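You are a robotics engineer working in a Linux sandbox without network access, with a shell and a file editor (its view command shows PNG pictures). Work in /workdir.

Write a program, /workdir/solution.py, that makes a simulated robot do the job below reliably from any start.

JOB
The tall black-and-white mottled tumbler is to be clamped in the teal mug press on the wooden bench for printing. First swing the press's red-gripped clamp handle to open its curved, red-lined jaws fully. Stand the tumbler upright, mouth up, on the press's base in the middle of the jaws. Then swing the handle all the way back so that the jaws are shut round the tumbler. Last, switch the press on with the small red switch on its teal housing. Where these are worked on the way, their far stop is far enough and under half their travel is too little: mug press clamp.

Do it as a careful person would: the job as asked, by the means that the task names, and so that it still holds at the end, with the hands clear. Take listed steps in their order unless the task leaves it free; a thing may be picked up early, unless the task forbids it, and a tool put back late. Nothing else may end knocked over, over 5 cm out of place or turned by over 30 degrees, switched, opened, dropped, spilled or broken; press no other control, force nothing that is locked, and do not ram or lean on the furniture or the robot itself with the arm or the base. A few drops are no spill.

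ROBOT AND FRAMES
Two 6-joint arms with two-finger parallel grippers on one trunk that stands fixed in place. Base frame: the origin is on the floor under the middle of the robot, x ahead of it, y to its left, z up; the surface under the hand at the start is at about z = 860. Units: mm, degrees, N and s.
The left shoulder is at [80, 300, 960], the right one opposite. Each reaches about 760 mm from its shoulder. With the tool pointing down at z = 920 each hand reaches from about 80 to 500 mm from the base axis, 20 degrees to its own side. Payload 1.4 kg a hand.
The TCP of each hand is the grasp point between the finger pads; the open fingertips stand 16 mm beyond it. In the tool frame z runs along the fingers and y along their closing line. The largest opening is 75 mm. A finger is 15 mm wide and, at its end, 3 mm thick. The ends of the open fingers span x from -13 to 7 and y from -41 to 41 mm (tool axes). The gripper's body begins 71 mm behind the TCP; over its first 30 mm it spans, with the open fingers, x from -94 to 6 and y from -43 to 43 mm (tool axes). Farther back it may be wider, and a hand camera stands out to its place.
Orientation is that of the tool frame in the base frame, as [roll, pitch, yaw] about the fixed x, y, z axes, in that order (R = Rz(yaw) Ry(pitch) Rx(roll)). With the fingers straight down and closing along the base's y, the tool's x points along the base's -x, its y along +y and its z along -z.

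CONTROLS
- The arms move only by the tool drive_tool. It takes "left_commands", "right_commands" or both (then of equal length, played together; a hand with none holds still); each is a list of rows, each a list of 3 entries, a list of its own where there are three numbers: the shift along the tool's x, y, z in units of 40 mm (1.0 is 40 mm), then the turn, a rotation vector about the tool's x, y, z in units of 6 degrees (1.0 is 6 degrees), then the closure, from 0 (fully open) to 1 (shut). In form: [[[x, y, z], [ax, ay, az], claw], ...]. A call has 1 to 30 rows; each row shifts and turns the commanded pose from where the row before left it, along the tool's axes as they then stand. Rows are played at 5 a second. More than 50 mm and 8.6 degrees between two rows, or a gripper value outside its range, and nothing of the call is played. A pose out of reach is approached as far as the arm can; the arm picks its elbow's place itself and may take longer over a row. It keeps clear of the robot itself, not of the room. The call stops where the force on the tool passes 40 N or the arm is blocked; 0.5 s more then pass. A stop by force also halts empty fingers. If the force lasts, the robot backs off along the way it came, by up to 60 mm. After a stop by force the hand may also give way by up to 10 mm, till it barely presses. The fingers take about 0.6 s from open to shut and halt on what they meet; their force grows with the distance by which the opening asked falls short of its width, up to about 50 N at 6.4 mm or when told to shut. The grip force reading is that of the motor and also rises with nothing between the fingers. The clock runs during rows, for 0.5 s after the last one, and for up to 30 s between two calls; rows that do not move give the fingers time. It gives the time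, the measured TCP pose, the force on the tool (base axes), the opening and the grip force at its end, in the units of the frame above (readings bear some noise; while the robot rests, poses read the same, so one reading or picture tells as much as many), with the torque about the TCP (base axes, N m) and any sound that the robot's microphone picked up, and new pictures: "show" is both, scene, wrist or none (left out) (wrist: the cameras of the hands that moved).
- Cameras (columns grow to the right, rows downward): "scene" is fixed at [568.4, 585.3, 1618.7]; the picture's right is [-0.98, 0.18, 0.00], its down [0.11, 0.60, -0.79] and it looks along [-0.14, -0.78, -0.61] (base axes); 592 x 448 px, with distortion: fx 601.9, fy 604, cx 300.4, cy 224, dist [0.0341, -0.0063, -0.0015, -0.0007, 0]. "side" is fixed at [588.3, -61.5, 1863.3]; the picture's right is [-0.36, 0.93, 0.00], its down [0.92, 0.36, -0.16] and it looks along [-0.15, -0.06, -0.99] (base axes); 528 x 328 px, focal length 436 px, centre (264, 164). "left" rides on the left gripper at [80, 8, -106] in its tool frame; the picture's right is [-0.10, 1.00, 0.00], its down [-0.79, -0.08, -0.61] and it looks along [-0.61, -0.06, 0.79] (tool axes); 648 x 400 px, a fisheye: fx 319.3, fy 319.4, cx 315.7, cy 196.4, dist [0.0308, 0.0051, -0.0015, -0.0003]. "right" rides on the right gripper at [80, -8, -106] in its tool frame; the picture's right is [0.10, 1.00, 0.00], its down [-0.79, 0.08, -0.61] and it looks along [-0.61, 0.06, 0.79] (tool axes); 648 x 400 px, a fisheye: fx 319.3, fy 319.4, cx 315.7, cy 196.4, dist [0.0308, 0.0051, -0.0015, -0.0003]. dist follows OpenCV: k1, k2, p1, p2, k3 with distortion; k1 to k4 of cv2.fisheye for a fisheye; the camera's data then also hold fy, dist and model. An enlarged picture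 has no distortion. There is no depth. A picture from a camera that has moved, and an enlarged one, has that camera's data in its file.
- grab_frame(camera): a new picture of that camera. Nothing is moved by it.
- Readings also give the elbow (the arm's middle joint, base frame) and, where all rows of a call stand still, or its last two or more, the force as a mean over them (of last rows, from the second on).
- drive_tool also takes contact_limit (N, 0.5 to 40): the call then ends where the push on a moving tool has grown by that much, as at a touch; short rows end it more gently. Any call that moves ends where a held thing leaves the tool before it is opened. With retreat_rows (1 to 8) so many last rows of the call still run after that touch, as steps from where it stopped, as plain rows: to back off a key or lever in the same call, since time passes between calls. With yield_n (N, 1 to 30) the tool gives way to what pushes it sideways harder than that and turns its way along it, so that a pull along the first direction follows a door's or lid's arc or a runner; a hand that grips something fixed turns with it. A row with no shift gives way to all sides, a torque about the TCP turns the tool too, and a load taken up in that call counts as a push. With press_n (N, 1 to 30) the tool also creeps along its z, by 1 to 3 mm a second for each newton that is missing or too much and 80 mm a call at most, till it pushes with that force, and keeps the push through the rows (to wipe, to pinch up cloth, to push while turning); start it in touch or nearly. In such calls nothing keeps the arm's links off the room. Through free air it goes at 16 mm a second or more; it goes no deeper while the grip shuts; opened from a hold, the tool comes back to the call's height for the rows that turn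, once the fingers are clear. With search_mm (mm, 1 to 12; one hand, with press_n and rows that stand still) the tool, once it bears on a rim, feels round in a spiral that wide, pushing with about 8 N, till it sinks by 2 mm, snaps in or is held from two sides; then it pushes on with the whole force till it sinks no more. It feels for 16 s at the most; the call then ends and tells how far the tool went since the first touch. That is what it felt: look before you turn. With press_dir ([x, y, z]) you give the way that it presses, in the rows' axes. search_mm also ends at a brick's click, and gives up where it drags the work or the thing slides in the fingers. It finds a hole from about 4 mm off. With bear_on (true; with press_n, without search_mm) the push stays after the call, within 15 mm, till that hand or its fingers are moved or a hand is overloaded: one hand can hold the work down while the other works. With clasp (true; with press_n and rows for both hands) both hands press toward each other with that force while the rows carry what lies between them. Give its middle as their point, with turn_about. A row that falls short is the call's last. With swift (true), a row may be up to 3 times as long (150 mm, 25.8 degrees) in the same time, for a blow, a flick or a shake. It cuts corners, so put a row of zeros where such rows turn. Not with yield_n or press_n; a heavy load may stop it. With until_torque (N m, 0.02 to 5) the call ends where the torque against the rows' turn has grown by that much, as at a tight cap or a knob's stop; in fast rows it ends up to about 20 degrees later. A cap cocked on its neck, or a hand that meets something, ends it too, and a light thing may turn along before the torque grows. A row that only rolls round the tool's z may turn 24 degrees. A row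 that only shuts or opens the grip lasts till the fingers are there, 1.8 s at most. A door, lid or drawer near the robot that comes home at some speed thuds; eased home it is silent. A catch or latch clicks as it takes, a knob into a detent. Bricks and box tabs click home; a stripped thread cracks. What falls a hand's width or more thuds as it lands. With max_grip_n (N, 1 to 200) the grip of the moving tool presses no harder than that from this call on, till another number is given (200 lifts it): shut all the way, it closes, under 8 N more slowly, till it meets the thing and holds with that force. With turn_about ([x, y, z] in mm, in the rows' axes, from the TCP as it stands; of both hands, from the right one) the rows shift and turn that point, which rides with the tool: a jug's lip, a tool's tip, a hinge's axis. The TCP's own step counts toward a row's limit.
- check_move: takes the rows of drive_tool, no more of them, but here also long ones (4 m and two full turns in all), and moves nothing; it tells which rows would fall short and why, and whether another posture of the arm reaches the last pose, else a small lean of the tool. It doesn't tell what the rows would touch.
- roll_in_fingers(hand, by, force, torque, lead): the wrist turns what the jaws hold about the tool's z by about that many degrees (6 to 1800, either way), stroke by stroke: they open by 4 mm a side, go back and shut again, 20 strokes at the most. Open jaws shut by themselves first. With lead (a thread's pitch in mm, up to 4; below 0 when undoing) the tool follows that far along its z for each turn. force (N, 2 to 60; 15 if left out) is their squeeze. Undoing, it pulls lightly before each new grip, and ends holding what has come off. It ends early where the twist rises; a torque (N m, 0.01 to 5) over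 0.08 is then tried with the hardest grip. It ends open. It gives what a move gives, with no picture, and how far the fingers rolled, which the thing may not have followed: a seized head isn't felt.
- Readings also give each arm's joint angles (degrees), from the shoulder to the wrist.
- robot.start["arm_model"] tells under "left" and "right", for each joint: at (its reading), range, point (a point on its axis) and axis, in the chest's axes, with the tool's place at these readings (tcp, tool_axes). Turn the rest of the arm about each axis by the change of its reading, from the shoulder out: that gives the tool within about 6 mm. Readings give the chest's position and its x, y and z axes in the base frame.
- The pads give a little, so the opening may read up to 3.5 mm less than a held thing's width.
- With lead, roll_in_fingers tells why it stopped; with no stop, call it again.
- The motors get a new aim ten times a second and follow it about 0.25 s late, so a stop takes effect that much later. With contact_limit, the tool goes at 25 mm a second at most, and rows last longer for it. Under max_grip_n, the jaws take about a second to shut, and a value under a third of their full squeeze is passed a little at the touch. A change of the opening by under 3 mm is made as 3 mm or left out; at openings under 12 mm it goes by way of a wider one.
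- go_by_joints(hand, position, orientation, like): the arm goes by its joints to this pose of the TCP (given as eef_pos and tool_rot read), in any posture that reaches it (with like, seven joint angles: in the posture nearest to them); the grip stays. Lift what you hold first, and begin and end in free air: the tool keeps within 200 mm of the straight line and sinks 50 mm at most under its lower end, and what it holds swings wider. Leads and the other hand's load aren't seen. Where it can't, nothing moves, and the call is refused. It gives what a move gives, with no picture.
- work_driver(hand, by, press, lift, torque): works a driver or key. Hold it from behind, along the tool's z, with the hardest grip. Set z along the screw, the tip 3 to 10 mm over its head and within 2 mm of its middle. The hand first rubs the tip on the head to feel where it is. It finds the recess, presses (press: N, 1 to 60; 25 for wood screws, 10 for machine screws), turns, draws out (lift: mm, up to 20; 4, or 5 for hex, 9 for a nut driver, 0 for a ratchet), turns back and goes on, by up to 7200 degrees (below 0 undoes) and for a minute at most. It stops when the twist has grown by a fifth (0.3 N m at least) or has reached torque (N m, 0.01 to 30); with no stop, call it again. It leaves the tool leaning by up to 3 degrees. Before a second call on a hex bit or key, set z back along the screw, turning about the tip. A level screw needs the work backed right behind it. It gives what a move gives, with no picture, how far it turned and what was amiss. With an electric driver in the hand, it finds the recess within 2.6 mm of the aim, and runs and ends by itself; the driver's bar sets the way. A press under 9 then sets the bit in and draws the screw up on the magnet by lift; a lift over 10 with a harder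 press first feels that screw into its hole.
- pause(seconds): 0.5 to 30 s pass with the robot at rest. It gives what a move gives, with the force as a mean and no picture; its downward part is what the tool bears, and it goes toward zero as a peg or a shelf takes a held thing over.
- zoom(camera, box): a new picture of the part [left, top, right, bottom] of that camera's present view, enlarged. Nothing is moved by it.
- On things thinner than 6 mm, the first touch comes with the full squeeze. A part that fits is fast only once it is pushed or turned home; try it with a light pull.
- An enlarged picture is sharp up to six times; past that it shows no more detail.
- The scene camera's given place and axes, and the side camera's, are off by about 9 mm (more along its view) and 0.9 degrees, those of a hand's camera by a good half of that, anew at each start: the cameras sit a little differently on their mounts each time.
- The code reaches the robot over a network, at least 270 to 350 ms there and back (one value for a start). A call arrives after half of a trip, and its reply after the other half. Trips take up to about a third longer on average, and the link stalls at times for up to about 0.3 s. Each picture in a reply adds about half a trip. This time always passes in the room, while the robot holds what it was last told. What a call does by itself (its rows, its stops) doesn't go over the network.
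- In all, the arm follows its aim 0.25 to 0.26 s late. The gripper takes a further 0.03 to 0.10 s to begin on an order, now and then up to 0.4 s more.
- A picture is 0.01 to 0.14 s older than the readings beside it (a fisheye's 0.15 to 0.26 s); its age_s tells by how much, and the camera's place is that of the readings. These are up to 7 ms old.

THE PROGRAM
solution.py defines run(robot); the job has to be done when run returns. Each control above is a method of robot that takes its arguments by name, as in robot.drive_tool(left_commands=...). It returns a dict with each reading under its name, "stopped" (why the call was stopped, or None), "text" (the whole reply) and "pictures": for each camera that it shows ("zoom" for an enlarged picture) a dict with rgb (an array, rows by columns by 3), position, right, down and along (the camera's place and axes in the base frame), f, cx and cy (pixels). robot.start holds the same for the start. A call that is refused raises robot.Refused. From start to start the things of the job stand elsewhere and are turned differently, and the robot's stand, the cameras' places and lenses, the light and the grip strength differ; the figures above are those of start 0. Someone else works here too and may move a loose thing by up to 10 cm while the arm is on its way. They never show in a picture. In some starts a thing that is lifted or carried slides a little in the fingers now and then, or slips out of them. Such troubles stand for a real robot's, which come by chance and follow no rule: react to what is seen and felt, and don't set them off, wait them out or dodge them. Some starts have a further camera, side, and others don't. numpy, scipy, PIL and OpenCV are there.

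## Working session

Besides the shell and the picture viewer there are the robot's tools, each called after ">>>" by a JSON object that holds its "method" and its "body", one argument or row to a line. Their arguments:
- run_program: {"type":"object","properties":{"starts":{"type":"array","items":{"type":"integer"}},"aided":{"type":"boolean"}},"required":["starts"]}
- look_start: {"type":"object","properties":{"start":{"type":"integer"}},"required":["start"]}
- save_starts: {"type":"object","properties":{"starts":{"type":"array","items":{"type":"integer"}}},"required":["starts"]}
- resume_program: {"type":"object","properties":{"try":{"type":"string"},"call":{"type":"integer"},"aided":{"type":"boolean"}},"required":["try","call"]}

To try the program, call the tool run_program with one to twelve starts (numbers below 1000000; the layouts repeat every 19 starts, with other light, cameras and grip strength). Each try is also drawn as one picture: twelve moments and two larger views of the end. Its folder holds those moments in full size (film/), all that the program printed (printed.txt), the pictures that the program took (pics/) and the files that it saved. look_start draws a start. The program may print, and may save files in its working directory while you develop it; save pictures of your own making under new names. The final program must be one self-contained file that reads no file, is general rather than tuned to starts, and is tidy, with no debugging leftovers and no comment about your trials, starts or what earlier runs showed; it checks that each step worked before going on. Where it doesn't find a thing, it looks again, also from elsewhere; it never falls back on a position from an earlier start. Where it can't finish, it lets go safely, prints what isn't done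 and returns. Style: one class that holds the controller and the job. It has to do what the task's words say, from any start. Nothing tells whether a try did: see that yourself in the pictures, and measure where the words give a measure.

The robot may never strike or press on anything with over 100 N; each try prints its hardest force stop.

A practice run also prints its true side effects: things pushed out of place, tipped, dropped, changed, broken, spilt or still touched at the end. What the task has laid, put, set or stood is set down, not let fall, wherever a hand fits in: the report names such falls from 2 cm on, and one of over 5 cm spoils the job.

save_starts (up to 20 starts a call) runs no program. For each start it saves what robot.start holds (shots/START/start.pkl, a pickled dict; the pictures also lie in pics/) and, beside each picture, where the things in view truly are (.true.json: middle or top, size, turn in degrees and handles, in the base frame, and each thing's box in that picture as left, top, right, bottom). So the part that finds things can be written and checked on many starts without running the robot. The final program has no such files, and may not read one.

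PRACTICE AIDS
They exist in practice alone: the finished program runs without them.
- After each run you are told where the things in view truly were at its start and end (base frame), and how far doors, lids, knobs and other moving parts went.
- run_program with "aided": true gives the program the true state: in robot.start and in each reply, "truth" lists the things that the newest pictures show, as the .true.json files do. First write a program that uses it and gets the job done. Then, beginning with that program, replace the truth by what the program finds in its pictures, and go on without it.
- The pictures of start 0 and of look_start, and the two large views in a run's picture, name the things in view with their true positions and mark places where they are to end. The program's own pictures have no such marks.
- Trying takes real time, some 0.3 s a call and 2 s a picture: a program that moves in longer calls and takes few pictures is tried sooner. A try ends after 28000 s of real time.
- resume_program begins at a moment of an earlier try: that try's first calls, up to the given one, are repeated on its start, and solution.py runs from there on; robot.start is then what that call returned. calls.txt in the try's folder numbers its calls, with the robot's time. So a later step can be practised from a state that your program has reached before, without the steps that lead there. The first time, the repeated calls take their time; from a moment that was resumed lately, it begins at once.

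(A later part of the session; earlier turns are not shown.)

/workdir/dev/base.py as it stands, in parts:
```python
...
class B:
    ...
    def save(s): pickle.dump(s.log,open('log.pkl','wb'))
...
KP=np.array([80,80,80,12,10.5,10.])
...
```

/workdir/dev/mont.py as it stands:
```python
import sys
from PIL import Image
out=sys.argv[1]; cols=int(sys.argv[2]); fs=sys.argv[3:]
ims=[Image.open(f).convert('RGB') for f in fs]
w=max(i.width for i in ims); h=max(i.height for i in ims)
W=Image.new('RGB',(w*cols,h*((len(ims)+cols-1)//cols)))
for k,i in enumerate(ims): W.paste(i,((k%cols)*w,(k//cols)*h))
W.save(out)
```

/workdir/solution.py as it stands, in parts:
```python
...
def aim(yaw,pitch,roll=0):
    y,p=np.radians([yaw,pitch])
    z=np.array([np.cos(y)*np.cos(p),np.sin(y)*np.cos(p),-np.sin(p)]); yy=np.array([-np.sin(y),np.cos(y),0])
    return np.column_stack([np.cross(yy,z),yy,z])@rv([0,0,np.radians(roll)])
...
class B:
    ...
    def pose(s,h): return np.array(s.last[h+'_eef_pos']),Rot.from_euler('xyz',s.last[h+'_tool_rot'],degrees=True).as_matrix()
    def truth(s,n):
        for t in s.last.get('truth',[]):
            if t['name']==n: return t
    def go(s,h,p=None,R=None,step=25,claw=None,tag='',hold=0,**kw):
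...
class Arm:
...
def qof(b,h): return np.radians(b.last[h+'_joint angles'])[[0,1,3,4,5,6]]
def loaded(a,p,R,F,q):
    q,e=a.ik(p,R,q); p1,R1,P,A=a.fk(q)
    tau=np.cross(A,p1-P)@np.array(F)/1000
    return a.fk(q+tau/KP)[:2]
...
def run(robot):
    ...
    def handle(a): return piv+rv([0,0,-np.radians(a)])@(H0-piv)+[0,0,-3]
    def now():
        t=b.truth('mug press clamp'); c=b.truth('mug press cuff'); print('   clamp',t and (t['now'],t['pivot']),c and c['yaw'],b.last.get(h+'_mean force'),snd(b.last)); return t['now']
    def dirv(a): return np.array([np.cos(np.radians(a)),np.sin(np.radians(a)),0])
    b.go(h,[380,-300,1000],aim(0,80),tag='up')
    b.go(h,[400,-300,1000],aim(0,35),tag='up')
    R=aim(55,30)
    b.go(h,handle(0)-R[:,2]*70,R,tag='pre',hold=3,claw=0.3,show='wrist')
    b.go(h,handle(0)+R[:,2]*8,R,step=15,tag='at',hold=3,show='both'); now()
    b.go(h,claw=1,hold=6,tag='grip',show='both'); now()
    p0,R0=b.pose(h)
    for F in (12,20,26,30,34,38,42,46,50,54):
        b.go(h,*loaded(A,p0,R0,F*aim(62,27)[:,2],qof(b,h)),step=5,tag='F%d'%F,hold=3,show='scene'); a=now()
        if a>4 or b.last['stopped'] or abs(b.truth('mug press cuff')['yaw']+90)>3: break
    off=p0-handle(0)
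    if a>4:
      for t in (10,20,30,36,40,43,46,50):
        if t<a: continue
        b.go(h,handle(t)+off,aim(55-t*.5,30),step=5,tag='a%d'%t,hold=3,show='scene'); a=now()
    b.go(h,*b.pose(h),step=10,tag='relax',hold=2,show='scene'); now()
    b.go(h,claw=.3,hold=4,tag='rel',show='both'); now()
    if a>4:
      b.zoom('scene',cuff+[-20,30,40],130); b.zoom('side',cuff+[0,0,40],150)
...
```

```bash
cd /workdir; python3 - <<'E'
s=open('solution.py').read()
i=s.index("    for F in (12,20,26"); j=s.index("    off=p0-handle(0)")
s=s[:i]+"""    extra=np.zeros(3)
    for F in (12,18,22,25,27,29,31,33,35,37,38,39):
        Fd=F*aim(62,22)[:,2]
        b.go(h,*loaded(A,b.pose(h)[0],R0,Fd+extra,qof(b,h)),step=5,tag='F%d'%F,hold=3,show='both'); a=now()
        m=-np.array(b.last[h+'_mean force']); extra+=0.6*(Fd-m)
        print('      tangential %.1f'%(m@dirv(67)),'tcp',b.pose(h)[0]-p0,'extra',extra)
        if a>4 or b.last['stopped'] or abs(b.truth('mug press cuff')['yaw']+90)>3: break
"""+s[j:]
s=s.replace("handle(0)+R[:,2]*8","handle(0)+[0,0,8]+R[:,2]*0")
open('solution.py','w').write(s)
E
```

```text
(no output)
```

>>> {"method": "run_program", "body": {
  "starts": [12],
  "aided": true
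}}

```text
start 12: the program ran to its end; ended at 80 s after 34 calls; force stops 0; side effects: none; picture: runs/007_start12/film.png
truly, at the start (base frame, mm): mug press clamp middle [613.0, -125.0, 928.0], turned to 0.0 degrees (shut 0.0, open 40.0); tall tumbler middle [393.0, -64.0, 965.0], turned 149.0 degrees; mug press cuff top [640.0, -160.0, 882.0], turned -90.0 degrees; mug press power switch middle [560.0, -288.0, 912.0], turned to -0.0 degrees (shut 0.0, open 44.0); jar candle middle [497.0, 412.0, 900.0], turned -12.0 degrees; craft paint bottle middle [585.0, 370.0, 907.0], turned -160.0 degrees; badge blank middle [440.0, 100.0, 864.0], turned 90.0 degrees; craft bench column 3 top drawer middle [542.0, 275.0, 706.0], slid to 0.0 (shut 0.0, open 410.0); badge blank middle [515.0, 100.0, 864.0], turned 90.0 degrees; craft bench column 4 top drawer middle [547.0, -171.0, 727.0], slid to 0.0 (shut 0.0, open 410.0); badge press middle [635.0, 230.0, 922.0], turned -90.0 degrees; mug press middle [660.0, -200.0, 935.0], turned -90.0 degrees; badge blank middle [590.0, 100.0, 864.0], turned 90.0 degrees; twine spool middle [667.0, 389.0, 890.0], turned -154.0 degrees; tag engraver start button middle [564.0, 550.0, 913.0], slid to -0.0 (shut 0.0, open 3.0); pet tag middle [430.0, 660.0, 861.0], turned -90.0 degrees
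truly, at the end (base frame, mm): mug press clamp middle [613.0, -126.0, 928.0], turned to 0.0 degrees (shut 0.0, open 40.0); tall tumbler middle [393.0, -64.0, 965.0], turned 149.0 degrees; mug press cuff top [640.0, -160.0, 882.0], turned -90.0 degrees; mug press power switch middle [560.0, -288.0, 912.0], turned to -0.0 degrees (shut 0.0, open 44.0); jar candle middle [497.0, 412.0, 900.0], turned -12.0 degrees; mug press middle [660.0, -200.0, 935.0], turned -90.0 degrees; craft paint bottle middle [585.0, 370.0, 907.0], turned -160.0 degrees; badge blank middle [440.0, 100.0, 864.0], turned 90.0 degrees; craft bench column 3 top drawer middle [542.0, 275.0, 706.0], slid to 0.0 (shut 0.0, open 410.0); badge blank middle [515.0, 100.0, 864.0], turned 90.0 degrees; craft bench column 4 top drawer middle [547.0, -171.0, 727.0], slid to 0.0 (shut 0.0, open 410.0); badge press middle [635.0, 230.0, 922.0], turned -90.0 degrees; badge blank middle [590.0, 100.0, 864.0], turned 90.0 degrees; twine spool middle [667.0, 389.0, 890.0], turned -154.0 degrees; tag engraver start button middle [564.0, 550.0, 913.0], slid to -0.0 (shut 0.0, open 3.0); sequin pot middle [748.0, 76.0, 880.0], turned -177.0 degrees
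truly, parts that move: mug press clamp turns from 0 (shut) to 40 (open) degrees: 0 at the start, 0 to 40 on the way, 0 at the end; mug press power switch turns from 0 (shut) to 44 (open) degrees: -0 at the start, -0 to -0 on the way, -0 at the end; craft bench column 3 top drawer slides from 0 (shut) to 410 (open) mm: 0 at the start, 0 to 0 on the way, 0 at the end; craft bench column 4 top drawer slides from 0 (shut) to 410 (open) mm: 0 at the start, 0 to 0 on the way, 0 at the end; tag engraver start button slides from 0 (shut) to 3 (open) mm: -0 at the start, -0 to -0 on the way, -0 at the end
 r t71.5 cmd [548.9 -94.3 966.6] err [-3.6 -7.8  0.5] [-1.3  0.8 -0.1] F [ 0.7 -1.8  3. ] open 19.6 51.9 
   clamp (0.2, [692.0, -169.0, 860.0]) -90.0 [0.48, -2.53, 3.01] ['heard: click']
a0 r t73.7 cmd [ 542.8 -107.   966.6] err [3.2 1.1 1. ] [-1.  -0.2 -1. ] F [3.5 2.2 0.7] open 19.6 51.9 
   clamp (-0.0, [692.0, -169.0, 860.0]) -90.0 [2.95, 2.82, 0.35] []
relax r t75.2 cmd [ 546.  -105.9  967.6] err [ 0.   0.3 -0.1] [-0.1  0.   0. ] F [-3.3  0.9 -0.7] open 19.6 51.7 
   clamp (-0.0, [692.0, -169.0, 860.0]) -90.0 [-3.1, 0.04, -1.79] []
rel r t77.4 cmd [ 546.  -105.9  967.6] err [ 0.   0.6 -0.1] [-0.1  0.1  0. ] F [-2.6 -0.7 -2.2] open 52.5 0.0 
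   clamp (0.0, [692.0, -169.0, 860.0]) -90.0 [-2.8, -0.24, -0.91] []
off r t79.7 cmd [ 513.2 -147.6  987. ] err [ 4.4 -0.9 -0.2] [-0.4 -0.2 -0.3] F [3.8 0.3 0. ] open 52.5 0.0 
   clamp (0.0, [692.0, -169.0, 860.0]) -90.0 [5.26, 1.04, 0.35] []
```

```bash
cd /workdir; d=$(ls -d runs/* | tail -1); grep -v '^$' $d/printed.txt | cut -c1-200 | tail -n +4
```

```text
at r t10.0 cmd [ 543. -105.  965.] err [-3.1 -2.3  0. ] [0.1 0.3 0.2] F [-4.1 -1.8 -0.2] open 53.0 0.0 
   clamp (0.0, [692.0, -169.0, 860.0]) -90.0 [-5.27, -1.51, -0.71] []
grip r t12.9 cmd [ 543. -105.  965.] err [-0.2 -2.   1.6] [-0.4 -0.6  0.6] F [-3.4 -1.1  0.2] open 19.7 51.5 
   clamp (0.1, [692.0, -169.0, 860.0]) -90.0 [-3.97, -1.2, 0.7] []
F12 r t15.8 cmd [534.9 -76.5 961.7] err [  7.5 -26.8   5. ] [-2.3 -0.3 -4.2] F [-3.9 -6.9  4.2] open 19.6 51.8 
   clamp (0.4, [692.0, -169.0, 860.0]) -90.0 [-4.81, -7.52, 4.0] []
      tangential 8.8 tcp [-0.4  3.7  0.1] extra [ 0.2  1.4 -0.3]
F18 r t18.7 cmd [526.9 -52.6 959.9] err [ 15.6 -47.3   6.6] [-3.8 -0.4 -7.6] F [ -5.6 -13.    6.3] open 19.6 51.8 
   clamp (0.8, [692.0, -169.0, 860.0]) -90.0 [-5.31, -13.99, 6.78] []
      tangential 15.0 tcp [-0.3  7.1 -0.1] extra [ 1.8  1.8 -0.3]
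F22 r t21.0 cmd [529.  -39.6 962.9] err [ 14.1 -58.    3.6] [-4.4  1.4 -8.7] F [-14.5 -19.6   5.7] open 19.6 51.9 
   clamp (1.3, [692.0, -169.0, 860.0]) -90.0 [-15.47, -19.49, 6.49] []
      tangential 24.0 tcp [ 0.3  9.4 -0.1] extra [-1.8  0.9 -1.3]
F25 r t23.9 cmd [510.  -31.2 944.2] err [ 32.4 -65.5  21.9] [ -4.7  -3.7 -10.3] F [ -9.1 -19.6  10.8] open 19.6 52.4 
   clamp (1.3, [692.0, -169.0, 860.0]) -90.0 [-9.19, -20.51, 10.28] []
      tangential 22.5 tcp [-0.4 10.3 -0.5] extra [-0.8  0.9 -0.8]
F27 r t26.0 cmd [513.5 -26.2 949.4] err [ 29.4 -69.8  16.6] [ -5.2  -1.9 -11. ] F [-11.1 -21.2   9.6] open 19.6 52.1 
   clamp (1.4, [692.0, -169.0, 860.0]) -90.0 [-11.29, -22.01, 10.13] []
      tangential 24.7 tcp [ 0.1 11.  -0.6] extra [-0.5  1.  -0.8]
F29 r t28.1 cmd [513.  -20.7 949.3] err [ 30.1 -74.2  16.6] [ -5.6  -1.5 -11.6] F [-13.  -23.6   9.4] open 19.6 51.8 
   clamp (1.6, [692.0, -169.0, 860.0]) -90.0 [-14.6, -23.37, 9.58] []
      tangential 27.2 tcp [ 0.3 12.1 -0.7] extra [-1.7  1.2 -1.5]
F31 r t30.4 cmd [503.  -14.1 940.5] err [ 41.9 -75.1  25.2] [ -5.3  -4.4 -13. ] F [ -6.  -22.3  11.2] open 19.6 52.7 
   clamp (3.5, [692.0, -169.0, 860.0]) -90.0 [-9.41, -22.33, 10.78] []
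      tangential 24.2 tcp [ 2.1 17.8 -0.9] extra [ 0.8  3.  -2. ]
F33 r t32.9 cmd [507.3   0.6 944.1] err [ 57.7 -58.7  22.8] [ -2.   -6.4 -14.2] F [  4.7 -12.6   3.1] open 19.7 52.2 
   clamp (16.8, [692.0, -169.0, 860.0]) -90.0 [3.27, -12.14, 2.53] []
      tangential 9.9 tcp [22.2 48.9  0.3] extra [11.4 11.9 -7.9]
a20 r t38.5 cmd [573.7 -59.9 966.6] err [-0.5 -0.4  0.2] [-0.7 -1.5  1.9] F [-2.4 -2.   0.4] open 19.6 52.2 
   clamp (18.9, [692.0, -169.0, 860.0]) -90.0 [-2.86, -1.2, 0.14] []
a30 r t41.2 cmd [594.8 -41.1 966.6] err [-5.1 -4.8  0. ] [-1.   0.3  0.1] F [-7.9 -2.5 -0.7] open 19.6 52.2 
   clamp (26.6, [692.0, -169.0, 860.0]) -90.0 [-9.69, -3.69, -0.07] []
a36 r t43.5 cmd [608.9 -31.6 966.6] err [-6.2 -5.2  0.1] [-1.1  1.  -0.2] F [-7.9 -2.6  0.6] open 19.6 51.9 
   clamp (32.0, [692.0, -169.0, 860.0]) -90.0 [-9.02, -3.18, -0.08] []
a40 r t45.7 cmd [618.8 -26.2 966.6] err [-6.2 -3.3  0.1] [-1.   0.8  0.2] F [-6.4 -3.8  0.7] open 19.6 52.2 
   clamp (36.2, [692.0, -169.0, 860.0]) -90.0 [-8.02, -3.41, 0.06] []
a43 r t47.6 cmd [626.5 -22.6 966.6] err [-5.2 -2.4  0.1] [-1.   0.9 -0. ] F [-7.  -3.4  0.6] open 19.6 51.9 
   clamp (39.6, [692.0, -169.0, 860.0]) -90.0 [-9.65, -4.3, -0.06] []
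a46 r t49.6 cmd [634.3 -19.4 966.6] err [-11.6  -4.5  -0.3] [-1.6  2.2  1.3] F [-11.1  -5.4   1. ] open 19.6 51.9 
   clamp (40.0, [692.0, -169.0, 860.0]) -90.0 [-11.69, -6.09, 0.77] []
a50 r t51.8 cmd [645.1 -15.7 966.6] err [-21.4  -7.9  -0.6] [-2.7  4.3  2.1] F [-14.2  -8.9   2.6] open 19.6 52.2 
   clamp (40.0, [692.0, -169.0, 860.0]) -90.0 [-17.28, -8.93, 1.89] []
relax r t53.7 cmd [623.7 -23.6 966. ] err [-1.2  0.1  0.4] [-0.2  0.4  0.2] F [-5.2 -2.1 -0.5] open 19.6 52.3 
   clamp (40.0, [692.0, -169.0, 860.0]) -90.0 [-6.33, -2.99, -0.27] []
rel r t55.9 cmd [623.7 -23.6 966. ] err [-0.3 -0.1  1.3] [-0.1  0.2  0.1] F [-0.4  0.2  0.1] open 52.5 0.1 
   clamp (40.0, [692.0, -169.0, 860.0]) -90.0 [-0.83, -0.23, 0.07] []
grip r t59.2 cmd [623.7 -23.6 966. ] err [-0.5  0.   1.2] [-0.1  0.2  0.1] F [-4.8 -1.9 -0.1] open 19.6 52.2 
   clamp (40.0, [692.0, -169.0, 860.0]) -90.0 [-4.71, -2.29, -0.3] []
a35 r t61.7 cmd [606.5 -33.1 966.6] err [4.7 1.1 1.3] [-0.3 -0.8 -0.5] F [5.7 2.3 1.2] open 19.6 52.4 
   clamp (35.2, [692.0, -169.0, 860.0]) -90.0 [6.9, 3.22, 1.29] []
a30 r t63.9 cmd [594.8 -41.1 966.6] err [5.9 2.6 1.2] [-0.1 -1.5  0.3] F [5.4 2.  0.3] open 19.6 51.7 
   clamp (31.0, [692.0, -169.0, 860.0]) -90.0 [6.52, 2.54, 0.25] []
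a20 r t66.6 cmd [573.7 -59.9 966.6] err [6.6 3.7 1.1] [-0.3 -1.7  0.7] F [6.6 3.1 1.1] open 19.6 51.7 
   clamp (21.6, [692.0, -169.0, 860.0]) -90.0 [7.45, 3.33, 0.24] []
a10 r t69.4 cmd [556.2 -82.1 966.6] err [7.3 6.6 1. ] [ 0.  -2.2  1.3] F [ 8.3  2.2 -0.7] open 19.6 52.5 
   clamp (12.9, [692.0, -169.0, 860.0]) -90.0 [8.23, 3.67, 0.06] []
a5 r t71.5 cmd [548.9 -94.3 966.6] err [-3.6 -7.8  0.5] [-1.3  0.8 -0.1] F [ 0.7 -1.8  3. ] open 19.6 51.9 
   clamp (0.2, [692.0, -169.0, 860.0]) -90.0 [0.48, -2.53, 3.01] ['heard: click']
a0 r t73.7 cmd [ 542.8 -107.   966.6] err [3.2 1.1 1. ] [-1.  -0.2 -1. ] F [3.5 2.2 0.7] open 19.6 51.9 
   clamp (-0.0, [692.0, -169.0, 860.0]) -90.0 [2.95, 2.82, 0.35] []
relax r t75.2 cmd [ 546.  -105.9  967.6] err [ 0.   0.3 -0.1] [-0.1  0.   0. ] F [-3.3  0.9 -0.7] open 19.6 51.7 
   clamp (-0.0, [692.0, -169.0, 860.0]) -90.0 [-3.1, 0.04, -1.79] []
rel r t77.4 cmd [ 546.  -105.9  967.6] err [ 0.   0.6 -0.1] [-0.1  0.1  0. ] F [-2.6 -0.7 -2.2] open 52.5 0.0 
   clamp (0.0, [692.0, -169.0, 860.0]) -90.0 [-2.8, -0.24, -0.91] []
off r t79.7 cmd [ 513.2 -147.6  987. ] err [ 4.4 -0.9 -0.2] [-0.4 -0.2 -0.3] F [3.8 0.3 0. ] open 52.5 0.0 
   clamp (0.0, [692.0, -169.0, 860.0]) -90.0 [5.26, 1.04, 0.35] []
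```

```bash
cd /workdir/runs/007_start12/pics; python3 ../../../dev/mont.py /tmp/a.png 3 $(ls *zoom.png) 005_right.png; ls *zoom.png; cat $(ls *zoom.json | head -1); cat ../../004_start13/pics/031_zoom.json
```

```text
024_zoom.png
025_zoom.png
{"position": [687.9, -560.3, 1595.3], "right": [0.8894, 0.4572, 0.0], "down": [0.3401, -0.6616, -0.6682], "along": [-0.3055, 0.5943, -0.744], "f": 1772.6, "cx": -11.8, "cy": -96.2, "age_s": 0.082}{"position": [398.2, -297.3, 952.2], "right": [-0.0662, 0.9952, -0.0716], "down": [0.0812, 0.0769, 0.9937], "along": [0.9945, 0.06, -0.0859], "f": 917.4, "cx": 308.9, "cy": 655.4, "age_s": 0.188}
```

View /tmp/a.png

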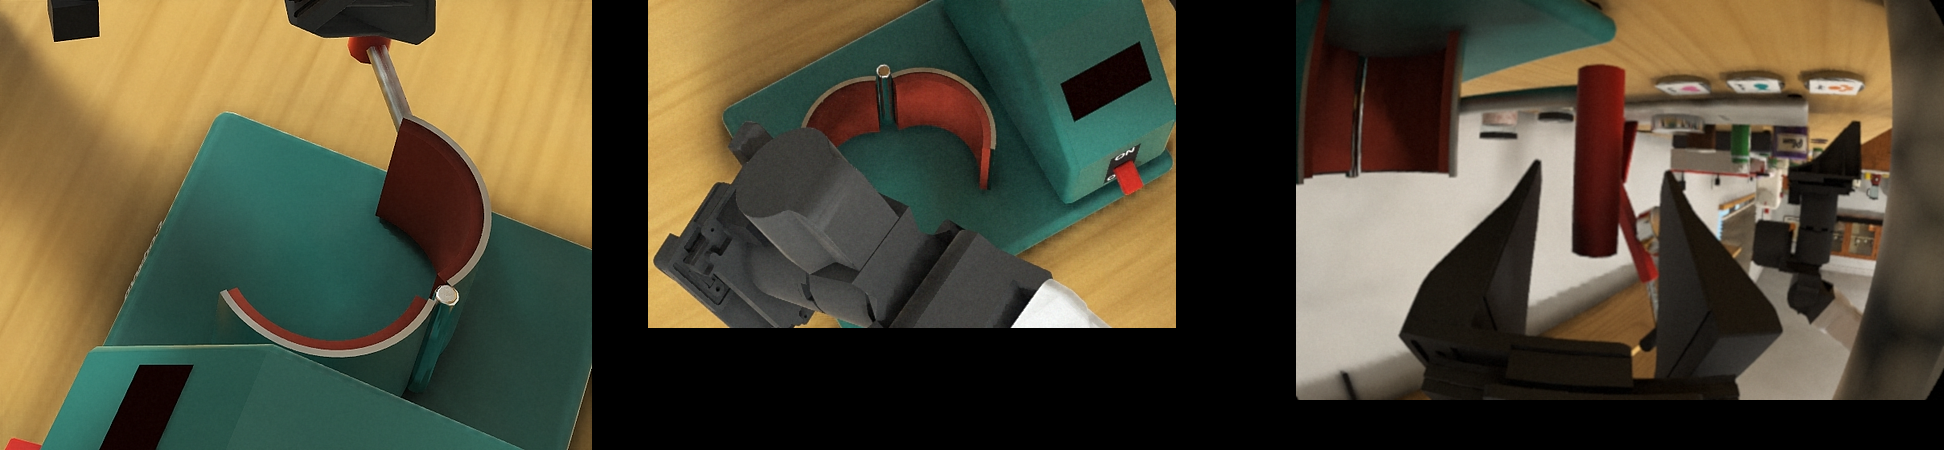

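```bash
cd /workdir; cat > dev/vis.py <<'E'
import numpy as np, cv2, json, glob, pickle, itertools
from scipy.spatial import ConvexHull
from scipy.spatial.transform import Rotation
from PIL import Image
NONE,TEAL,RED,BLACK,STEEL,MOTTLED,FINGER,HIDDEN=range(8)
def turn(v): return cv2.Rodrigues(np.asarray(v,float))[0]
def unit(v): return v/np.linalg.norm(v,axis=-1,keepdims=True)
def load(f):
    p=json.load(open(f.replace('.png','.json')))
    for k in('position','right','down','along','dist'):
        if k in p: p[k]=np.array(p[k],float)
    p['rgb']=np.array(Image.open(f).convert('RGB')); return p
def axes(pic):
    u,_,v=np.linalg.svd(np.column_stack([pic['right'],pic['down'],pic['along']])); return u@v
def to_pixels(pic,P):
    x,y,z=P[...,0],P[...,1],P[...,2]
    k=pic.get('dist')
    if pic.get('model')=='fisheye':
        r=np.hypot(x,y)+1e-9; t=np.arctan2(r,z); s=t*t
        g=t*(1+s*(k[0]+s*(k[1]+s*(k[2]+s*k[3]))))/r
        a,b=x*g,y*g
    else:
        z=np.maximum(z,1e-3); a,b=x/z,y/z
        if k is not None:
            s=np.minimum(a*a+b*b,1); g=1+s*(k[0]+s*(k[1]+s*k[4]))
            a,b=a*g+2*k[2]*a*b+k[3]*(s+2*a*a),b*g+k[2]*(s+2*b*b)+2*k[3]*a*b
    return np.stack([pic['cx']+pic['f']*a,pic['cy']+pic.get('fy',pic['f'])*b],-1)
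def solid(frame,colour,corners,rounding=0,step=5):
    pts=np.array(corners,float)
    if rounding:
        ball=unit(np.array([d for d in itertools.product((-1,0,1),repeat=3) if any(d)],float))
        pts=(pts[:,None]+rounding*ball).reshape(-1,3)
    hull=ConvexHull(pts); eq=hull.equations; E=[]
    for i,(tri,nb) in enumerate(zip(hull.simplices,hull.neighbors)):
        for k,j in enumerate(nb):
            a,b=pts[np.delete(tri,k)]; L=np.linalg.norm(b-a)
            if j>i and eq[i,:3]@eq[j,:3]<0.9999 and L>0.5*step:
                n=max(1,round(L/step))
                E+=[np.r_[a+(b-a)*(m+.5)/n,(b-a)/L,eq[i,:3],eq[j,:3]] for m in range(n)]
    return dict(frame=frame,colour=colour,planes=np.unique(eq.round(5),axis=0),edges=np.array(E).reshape(-1,12))
def box(x,y,z): return list(itertools.product(x,y,z))
def ring(c,r,z,n=16,a0=0,a1=None):
    a=np.radians(np.linspace(a0,a1,n) if a1 is not None else np.arange(n)*360/n+a0)
    return [(c[0]+r*np.cos(t),c[1]+r*np.sin(t),z) for t in a]
PAR=dict(bx0=-80,bx1=120,by0=-175,by1=95,bz0=4,bz1=22,br=7,hx0=-70,hx1=110,hy0=-170,hy1=-86,hzf=90,hxs=0,hz1=150,hr=5,
 pw=11,pz0=33,pz1=79,d0=.3,d1=.7,dw=25,ll=21,lw=7,lt=4,ri=40,rm=45,ro=48,jz0=23,jz1=97,f0=-14,f1=-150,m0=-6,m1=135,gx=-97,gy=55,gz0=65,gz1=135,gr=10,px=52.2,py=-9.2,pr=5)
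def press(p):
    g=type('o',(),p); S=[]; r=g.br
    S.append(solid('press',TEAL,box((g.bx0+r,g.bx1-r),(g.by0+r,g.by1-r),(g.bz0+r,g.bz1-r)),r,8))
    r=g.hr; s=unit(np.array([g.hxs-g.hx0,g.hz1-g.hzf])); n=np.array([-s[1],s[0]])
    a=np.array([g.hx0,g.hzf])-r*n
    A=a+s*(g.hx0+r-a[0])/s[0]; Bq=a+s*(g.hz1-r-a[1])/s[1]
    prof=[(g.hx0+r,20),tuple(A),tuple(Bq),(g.hx1-r,g.hz1-r),(g.hx1-r,20)]
    S.append(solid('press',TEAL,[(x,y,z) for x,z in prof for y in(g.hy0+r,g.hy1-r)],r,8))
    S.append(solid('press',BLACK,box((g.hx0-.3,g.hx0+1),(-128-g.pw,-128+g.pw),(g.pz0,g.pz1))))
    L=np.hypot(g.hxs-g.hx0,g.hz1-g.hzf)
    q=[np.array([g.hx0,g.hzf])+s*L*t+n*h for t in(g.d0,g.d1) for h in(.3,-1)]
    S.append(solid('press',BLACK,[(x,y,z) for x,z in q for y in(-128-g.dw,-128+g.dw)]))
    S.append(solid('lever',RED,box((-g.ll+1.5,2),(-g.lw+1.5,g.lw-1.5),(-g.lt+1.5,g.lt-1.5)),1.5,2.5))
    for fr,a0,a1 in(('press',g.f0,g.f1),('jaw',g.m0,g.m1)):
        an=np.linspace(a0,a1,11)
        for u,v in zip(an,an[1:]):
            for col,r0,r1 in((RED,g.ri,g.rm),(STEEL,g.rm,g.ro)):
                S.append(solid(fr,col,[q for r in(r0,r1) for z in(g.jz0,g.jz1) for q in ring((0,0),r,z,2,u,v)]))
    S.append(solid('press',STEEL,ring((g.px,g.py),g.pr,22,8)+ring((g.px,g.py),g.pr,g.jz1+3,8)))
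    S.append(solid('jaw',RED,ring((g.gx,g.gy),g.gr,g.gz0,16)+ring((g.gx,g.gy),g.gr,g.gz1,16),step=3.5))
    S.append(solid('jaw',STEEL,[(x,y+d,75+e) for x,y in((-30,36),(-92,53)) for d in(-5,5) for e in(-6,6)]))
    return S
def frames(p,x,y,yaw,jaw,lever):
    R=turn([0,0,yaw]); t=np.array([x,y,860.]); piv=np.array([p['px'],p['py'],0]); Rj=turn([0,0,-jaw])
    return {'press':(R,t),'jaw':(R@Rj,t+R@(piv-Rj@piv)),'lever':(R@turn([0,lever-np.radians(22),0]),t+R@[-70,-128,56])}
def cast(S,F,eye,D):
    depth=np.full(len(D),np.inf); col=np.zeros(len(D),int)
    for fr,(R,t) in F.items():
        ss=[s for s in S if s['frame']==fr]
        if not ss: continue
        pl=np.vstack([s['planes'] for s in ss]); i=np.cumsum([0]+[len(s['planes']) for s in ss[:-1]])
        den=(D@R)@pl[:,:3].T+1e-12; tt=-(pl[:,:3]@((eye-t)@R)+pl[:,3])/den
        tin=np.maximum.reduceat(np.where(den<0,tt,-np.inf),i,1); tout=np.minimum.reduceat(np.where(den>0,tt,np.inf),i,1)
        tin[(tin>tout)|(tin<0)]=np.inf
        k=tin.argmin(1); d=tin.min(1); m=d<depth
        depth[m]=d[m]; col[m]=np.array([s['colour'] for s in ss])[k[m]]
    return depth,col
def outline(S,F,pic,Rc,eye,gap=1.5):
    P=[];T=[];L=[];FR=[];C=[]
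    for s in S:
        if s['colour'] in(STEEL,HIDDEN) or s['frame'] not in F: continue
        R,t=F[s['frame']]; e=s['edges']; v=e[:,:3]-(eye-t)@R
        a=(v*e[:,6:9]).sum(1)<0; b=(v*e[:,9:]).sum(1)<0
        e=e[a!=b]
        L.append(e[:,:3]); P.append(e[:,:3]@R.T+t); T.append(e[:,3:6]@R.T); FR+=[s['frame']]*len(e); C+=[s['colour']]*len(e)
    P,T,L,FR,C=np.vstack(P),np.vstack(T),np.vstack(L),np.array(FR),np.array(C)
    u=to_pixels(pic,(P-eye)@Rc); H,W=pic['rgb'].shape[:2]
    m=(u[:,0]>3)&(u[:,0]<W-4)&(u[:,1]>3)&(u[:,1]<H-4)&((P-eye)@Rc[:,2]>20)
    P,T,L,FR,C,u=P[m],T[m],L[m],FR[m],C[m],u[m]
    d=np.linalg.norm(P-eye,axis=1); V=unit(P-eye); N=unit(np.cross(V,T)); e=gap/pic['f']
    d1,c1=cast(S,F,eye,unit(V-e*N)); d2,c2=cast(S,F,eye,unit(V+e*N)); d0,_=cast(S,F,eye,V)
    flip=c2==C; N[flip]*=-1; cin=np.where(flip,c2,c1); cout=np.where(flip,c1,c2)
    m=(cin==C)&(cout!=C)&(d0>d-1.5)&(cout!=HIDDEN)&~((C==TEAL)&np.isin(cout,(STEEL,RED,BLACK)))
    t=unit(to_pixels(pic,(P+.1*T-eye)@Rc)-u); n=np.stack([-t[:,1],t[:,0]],1)
    n*=np.sign(((to_pixels(pic,(P+.1*N-eye)@Rc)-u)*n).sum(1))[:,None]
    return dict(L=L[m],P=P[m],frame=FR[m],inner=C[m],outer=cout[m],u=u[m],n=n[m])
def sample(img,u):
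    sh=u.shape[:-1]; u=u.reshape(len(u),-1,2).astype(np.float32)
    return cv2.remap(img,u[...,0],u[...,1],cv2.INTER_LINEAR,borderMode=cv2.BORDER_REPLICATE).reshape(sh+img.shape[2:])
def ramp(v,a,b): return np.clip((v-a)/(b-a),0,1)
def tealness(c):
    r,g,b=c[...,0],c[...,1],c[...,2]
    return ramp((g-r)/(g+12),.12,.3)*ramp(b/(g+1),.5,.65)*ramp(b/(g+1),1.5,1.25)
def redness(c):
    r,g,b=c[...,0],c[...,1],c[...,2]
    return ramp((r-g)/(r+10),.42,.56)*ramp((g-b)/(r+10),.26,.18)
def respond(pic,o,reach,w=2):
    img=pic.setdefault('smooth',cv2.GaussianBlur(pic['rgb'].astype(np.float32),(0,0),.7))
    t=np.arange(-reach-w-1,reach+w+2); n=o['n']; tg=np.stack([-n[:,1],n[:,0]],1)
    c=sum(sample(img,o['u'][:,None]+t[None,:,None]*n[:,None]+k*tg[:,None]) for k in(-1.5,0,1.5))/3
    g=np.linalg.norm(c[:,2:]-c[:,:-2],axis=2)[:,w:-w]
    a,b=c[:,:-2*w-2],c[:,2*w+2:]
    fit=np.zeros_like(g); I=o['inner'][:,None]
    fit=np.where(I==TEAL,tealness(a)*(1-tealness(b)),fit)
    fit=np.where(I==RED,redness(a)*(1-redness(b)),fit)
    fit=np.where(I==BLACK,tealness(b)*(1-tealness(a))*(1-redness(a)),fit)
    return g,fit
def pick(g,fit,reach,sig):
    t=np.arange(-reach,reach+1)
    peak=np.zeros(g.shape,bool); peak[:,1:-1]=(g[:,1:-1]>=g[:,:-2])&(g[:,1:-1]>=g[:,2:])
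    s=peak*fit*g/(g+15)
    k=np.clip((s*np.exp(-.5*(t/sig)**2)).argmax(1),1,2*reach-1); i=np.arange(len(g))
    a,b,c=g[i,k-1],g[i,k],g[i,k+1]
    return t[k]+np.clip(.5*(a-c)/np.minimum(a-2*b+c,-1e-6),-.5,.5),s[i,k]
def draw(pic,o,off=None,w=None,k=2):
    im=cv2.resize(pic['rgb'],None,fx=k,fy=k,interpolation=cv2.INTER_CUBIC)
    for i,u in enumerate(o['u']):
        cv2.circle(im,tuple(((u+.5)*k-.5).round().astype(int).tolist()),1,(255,255,0) if w is None or w[i]>.15 else (255,0,255),-1)
    return im
def fitcam(S,F,pic,x,sp,sr,reaches=(40,25,12,6,4,4)):
    R0=axes(pic); P0=np.diag(1/np.r_[[sp]*3,[np.radians(sr)]*3]**2)
    cam=lambda x:(turn(x[3:])@R0,pic['position']+x[:3])
    for reach in reaches:
        o=outline(S,F,pic,*cam(x)); off,w=pick(*respond(pic,o,reach),reach,reach*.7); tgt=o['u']+off[:,None]*o['n']
        def res(x):
            R,e=cam(x); return ((to_pixels(pic,(o['P']-e)@R)-tgt)*o['n']).sum(1)
        for it in range(4):
            r=res(x); J=np.stack([(res(x+d)-r)/d.sum() for d in np.diag([.1]*3+[1e-4]*3)],1)
            sc=max(.7,reach/4); W=w*(w>.15)/(1+(r/sc)**2)/sc**2*.2
            x=x-np.linalg.solve(J.T@(W[:,None]*J)+P0,J.T@(W*r)+P0@x)
    return x,o,res(x),w,tgt
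E
cat > dev/cal1.py <<'E'
import sys; sys.path.insert(0,'dev')
from vis import *
import os
V=[('runs/002_start0/pics/00%d_zoom.png'%i,690,0,9,.9) for i in(1,3,5)]+[('runs/002_start4/pics/001_zoom.png',690,0,9,.9)]+[('runs/002_start1/pics/00%d_zoom.png'%i,640,0,9,.9) for i in(1,3,5)]
V+=[('runs/007_start12/pics/02%d_zoom.png'%i,640,40,9,.9) for i in(4,5)]
V+=[('runs/004_start13/pics/0%s_zoom.png'%i,690,0,12,3) for i in('05','07','29','31','34','48')]+[('runs/004_start13/pics/049_zoom.png',690,0,9,.9)]
V+=[('runs/003_start0/pics/%s_right.png'%i,690,0,12,3) for i in('004','038','039')]
V+=[('runs/007_start12/pics/003_right.png',640,0,12,3)]
if __name__=='__main__':
    P=pickle.load(open('dev/par.pkl','rb')) if os.path.exists('dev/par.pkl') else PAR
    S=press(P); X=[]; ims=[]
    for f,x,j,sp,sr in V:
        pic=load(f); F=frames(P,x,-160,0,np.radians(j),0); z=pic['f']>800
        xx,o,r,w,_=fitcam(S,F,pic,np.zeros(6),sp,sr,(70,50,40,25,12,8,6) if z else (40,25,12,6,4,4)); X.append(xx)
        print(f[5:],xx[:3].round(1),np.degrees(xx[3:]).round(1),len(r),(w>.15).mean().round(2),np.median(abs(r[w>.15])).round(2))
        im=draw(pic,o,w=w,k=1); c=np.zeros((500,650,3),np.uint8); c[:min(500,im.shape[0]),:im.shape[1]]=im[:500]; ims.append(c)
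    pickle.dump(X,open('dev/X.pkl','wb'))
    sel=[ims[i] for i in(0,1,4,7,10,12)]
    Image.fromarray(np.vstack([np.hstack(sel[:3]),np.hstack(sel[3:])])).save('/tmp/a.png')
E
time python3 dev/cal1.py
```

```text
002_start0/pics/001_zoom.png [-3.5  8.  -0.6] [ 0.   0.1 -0.2] 260 0.85 0.4
002_start0/pics/003_zoom.png [-1.1  3.4  0.7] [0.1 0.6 0.1] 143 0.64 0.75
002_start0/pics/005_zoom.png [-2.5  0.5  1.1] [0.5 0.1 0. ] 388 0.75 0.27
002_start4/pics/001_zoom.png [-7.3 -4.6 -6.4] [ 0.3  1.1 -0.4] 233 0.67 0.67
002_start1/pics/001_zoom.png [ 1.4  4.  -6.5] [-0.8  0.5  0. ] 261 0.66 0.59
002_start1/pics/003_zoom.png [-2.3  8.3 -7.6] [-1.   0.3 -0. ] 157 0.71 0.43
002_start1/pics/005_zoom.png [1.3 0.2 8.8] [-0.1  0.2  0.4] 392 0.71 0.44
007_start12/pics/024_zoom.png [ 2.4 -3.3  8. ] [-0.2  0.1 -0.4] 144 0.42 0.57
007_start12/pics/025_zoom.png [ 1.7  0.5 -4.5] [ 0.   0.2 -0.3] 338 0.38 0.36
004_start13/pics/005_zoom.png [-3.3  8.6 -0.3] [ 0.4 -0.1  0.9] 279 0.67 0.43
004_start13/pics/007_zoom.png [-3.3  7.6 -3.1] [0.5 0.4 1. ] 248 0.48 0.42
004_start13/pics/029_zoom.png [-10.8   6.3   7.2] [-0.3 -2.6 -1. ] 306 0.51 0.39
004_start13/pics/031_zoom.png [-6.4  3.1  6.8] [-0.4 -2.4 -0.7] 88 0.67 1.0
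004_start13/pics/034_zoom.png [-2.5  5.9  7.4] [ 0.1 -0.9 -2.1] 87 0.38 0.47
004_start13/pics/048_zoom.png [-6.8  2.7  5.6] [-0.3 -2.7 -0.7] 88 0.67 0.98
004_start13/pics/049_zoom.png [ 3.4 -2.5 -5.1] [ 0.2 -0.6  0.9] 134 0.43 0.69
003_start0/pics/004_right.png [-2.5 -2.  -0.1] [-1.2  1.7 -0.2] 311 0.61 0.34
003_start0/pics/038_right.png [-1.7 -5.7  2.1] [-1.3  1.4 -0.1] 281 0.63 0.27
003_start0/pics/039_right.png [-2.2 -5.7  2.8] [-1.4  1.5 -0.1] 238 0.62 0.3
007_start12/pics/003_right.png [-3.1  6.9 -0.2] [ 0.4  2.8 -1.3] 187 0.48 0.43
real	0m4.180s
user	0m6.306s
sys	0m0.297s
```

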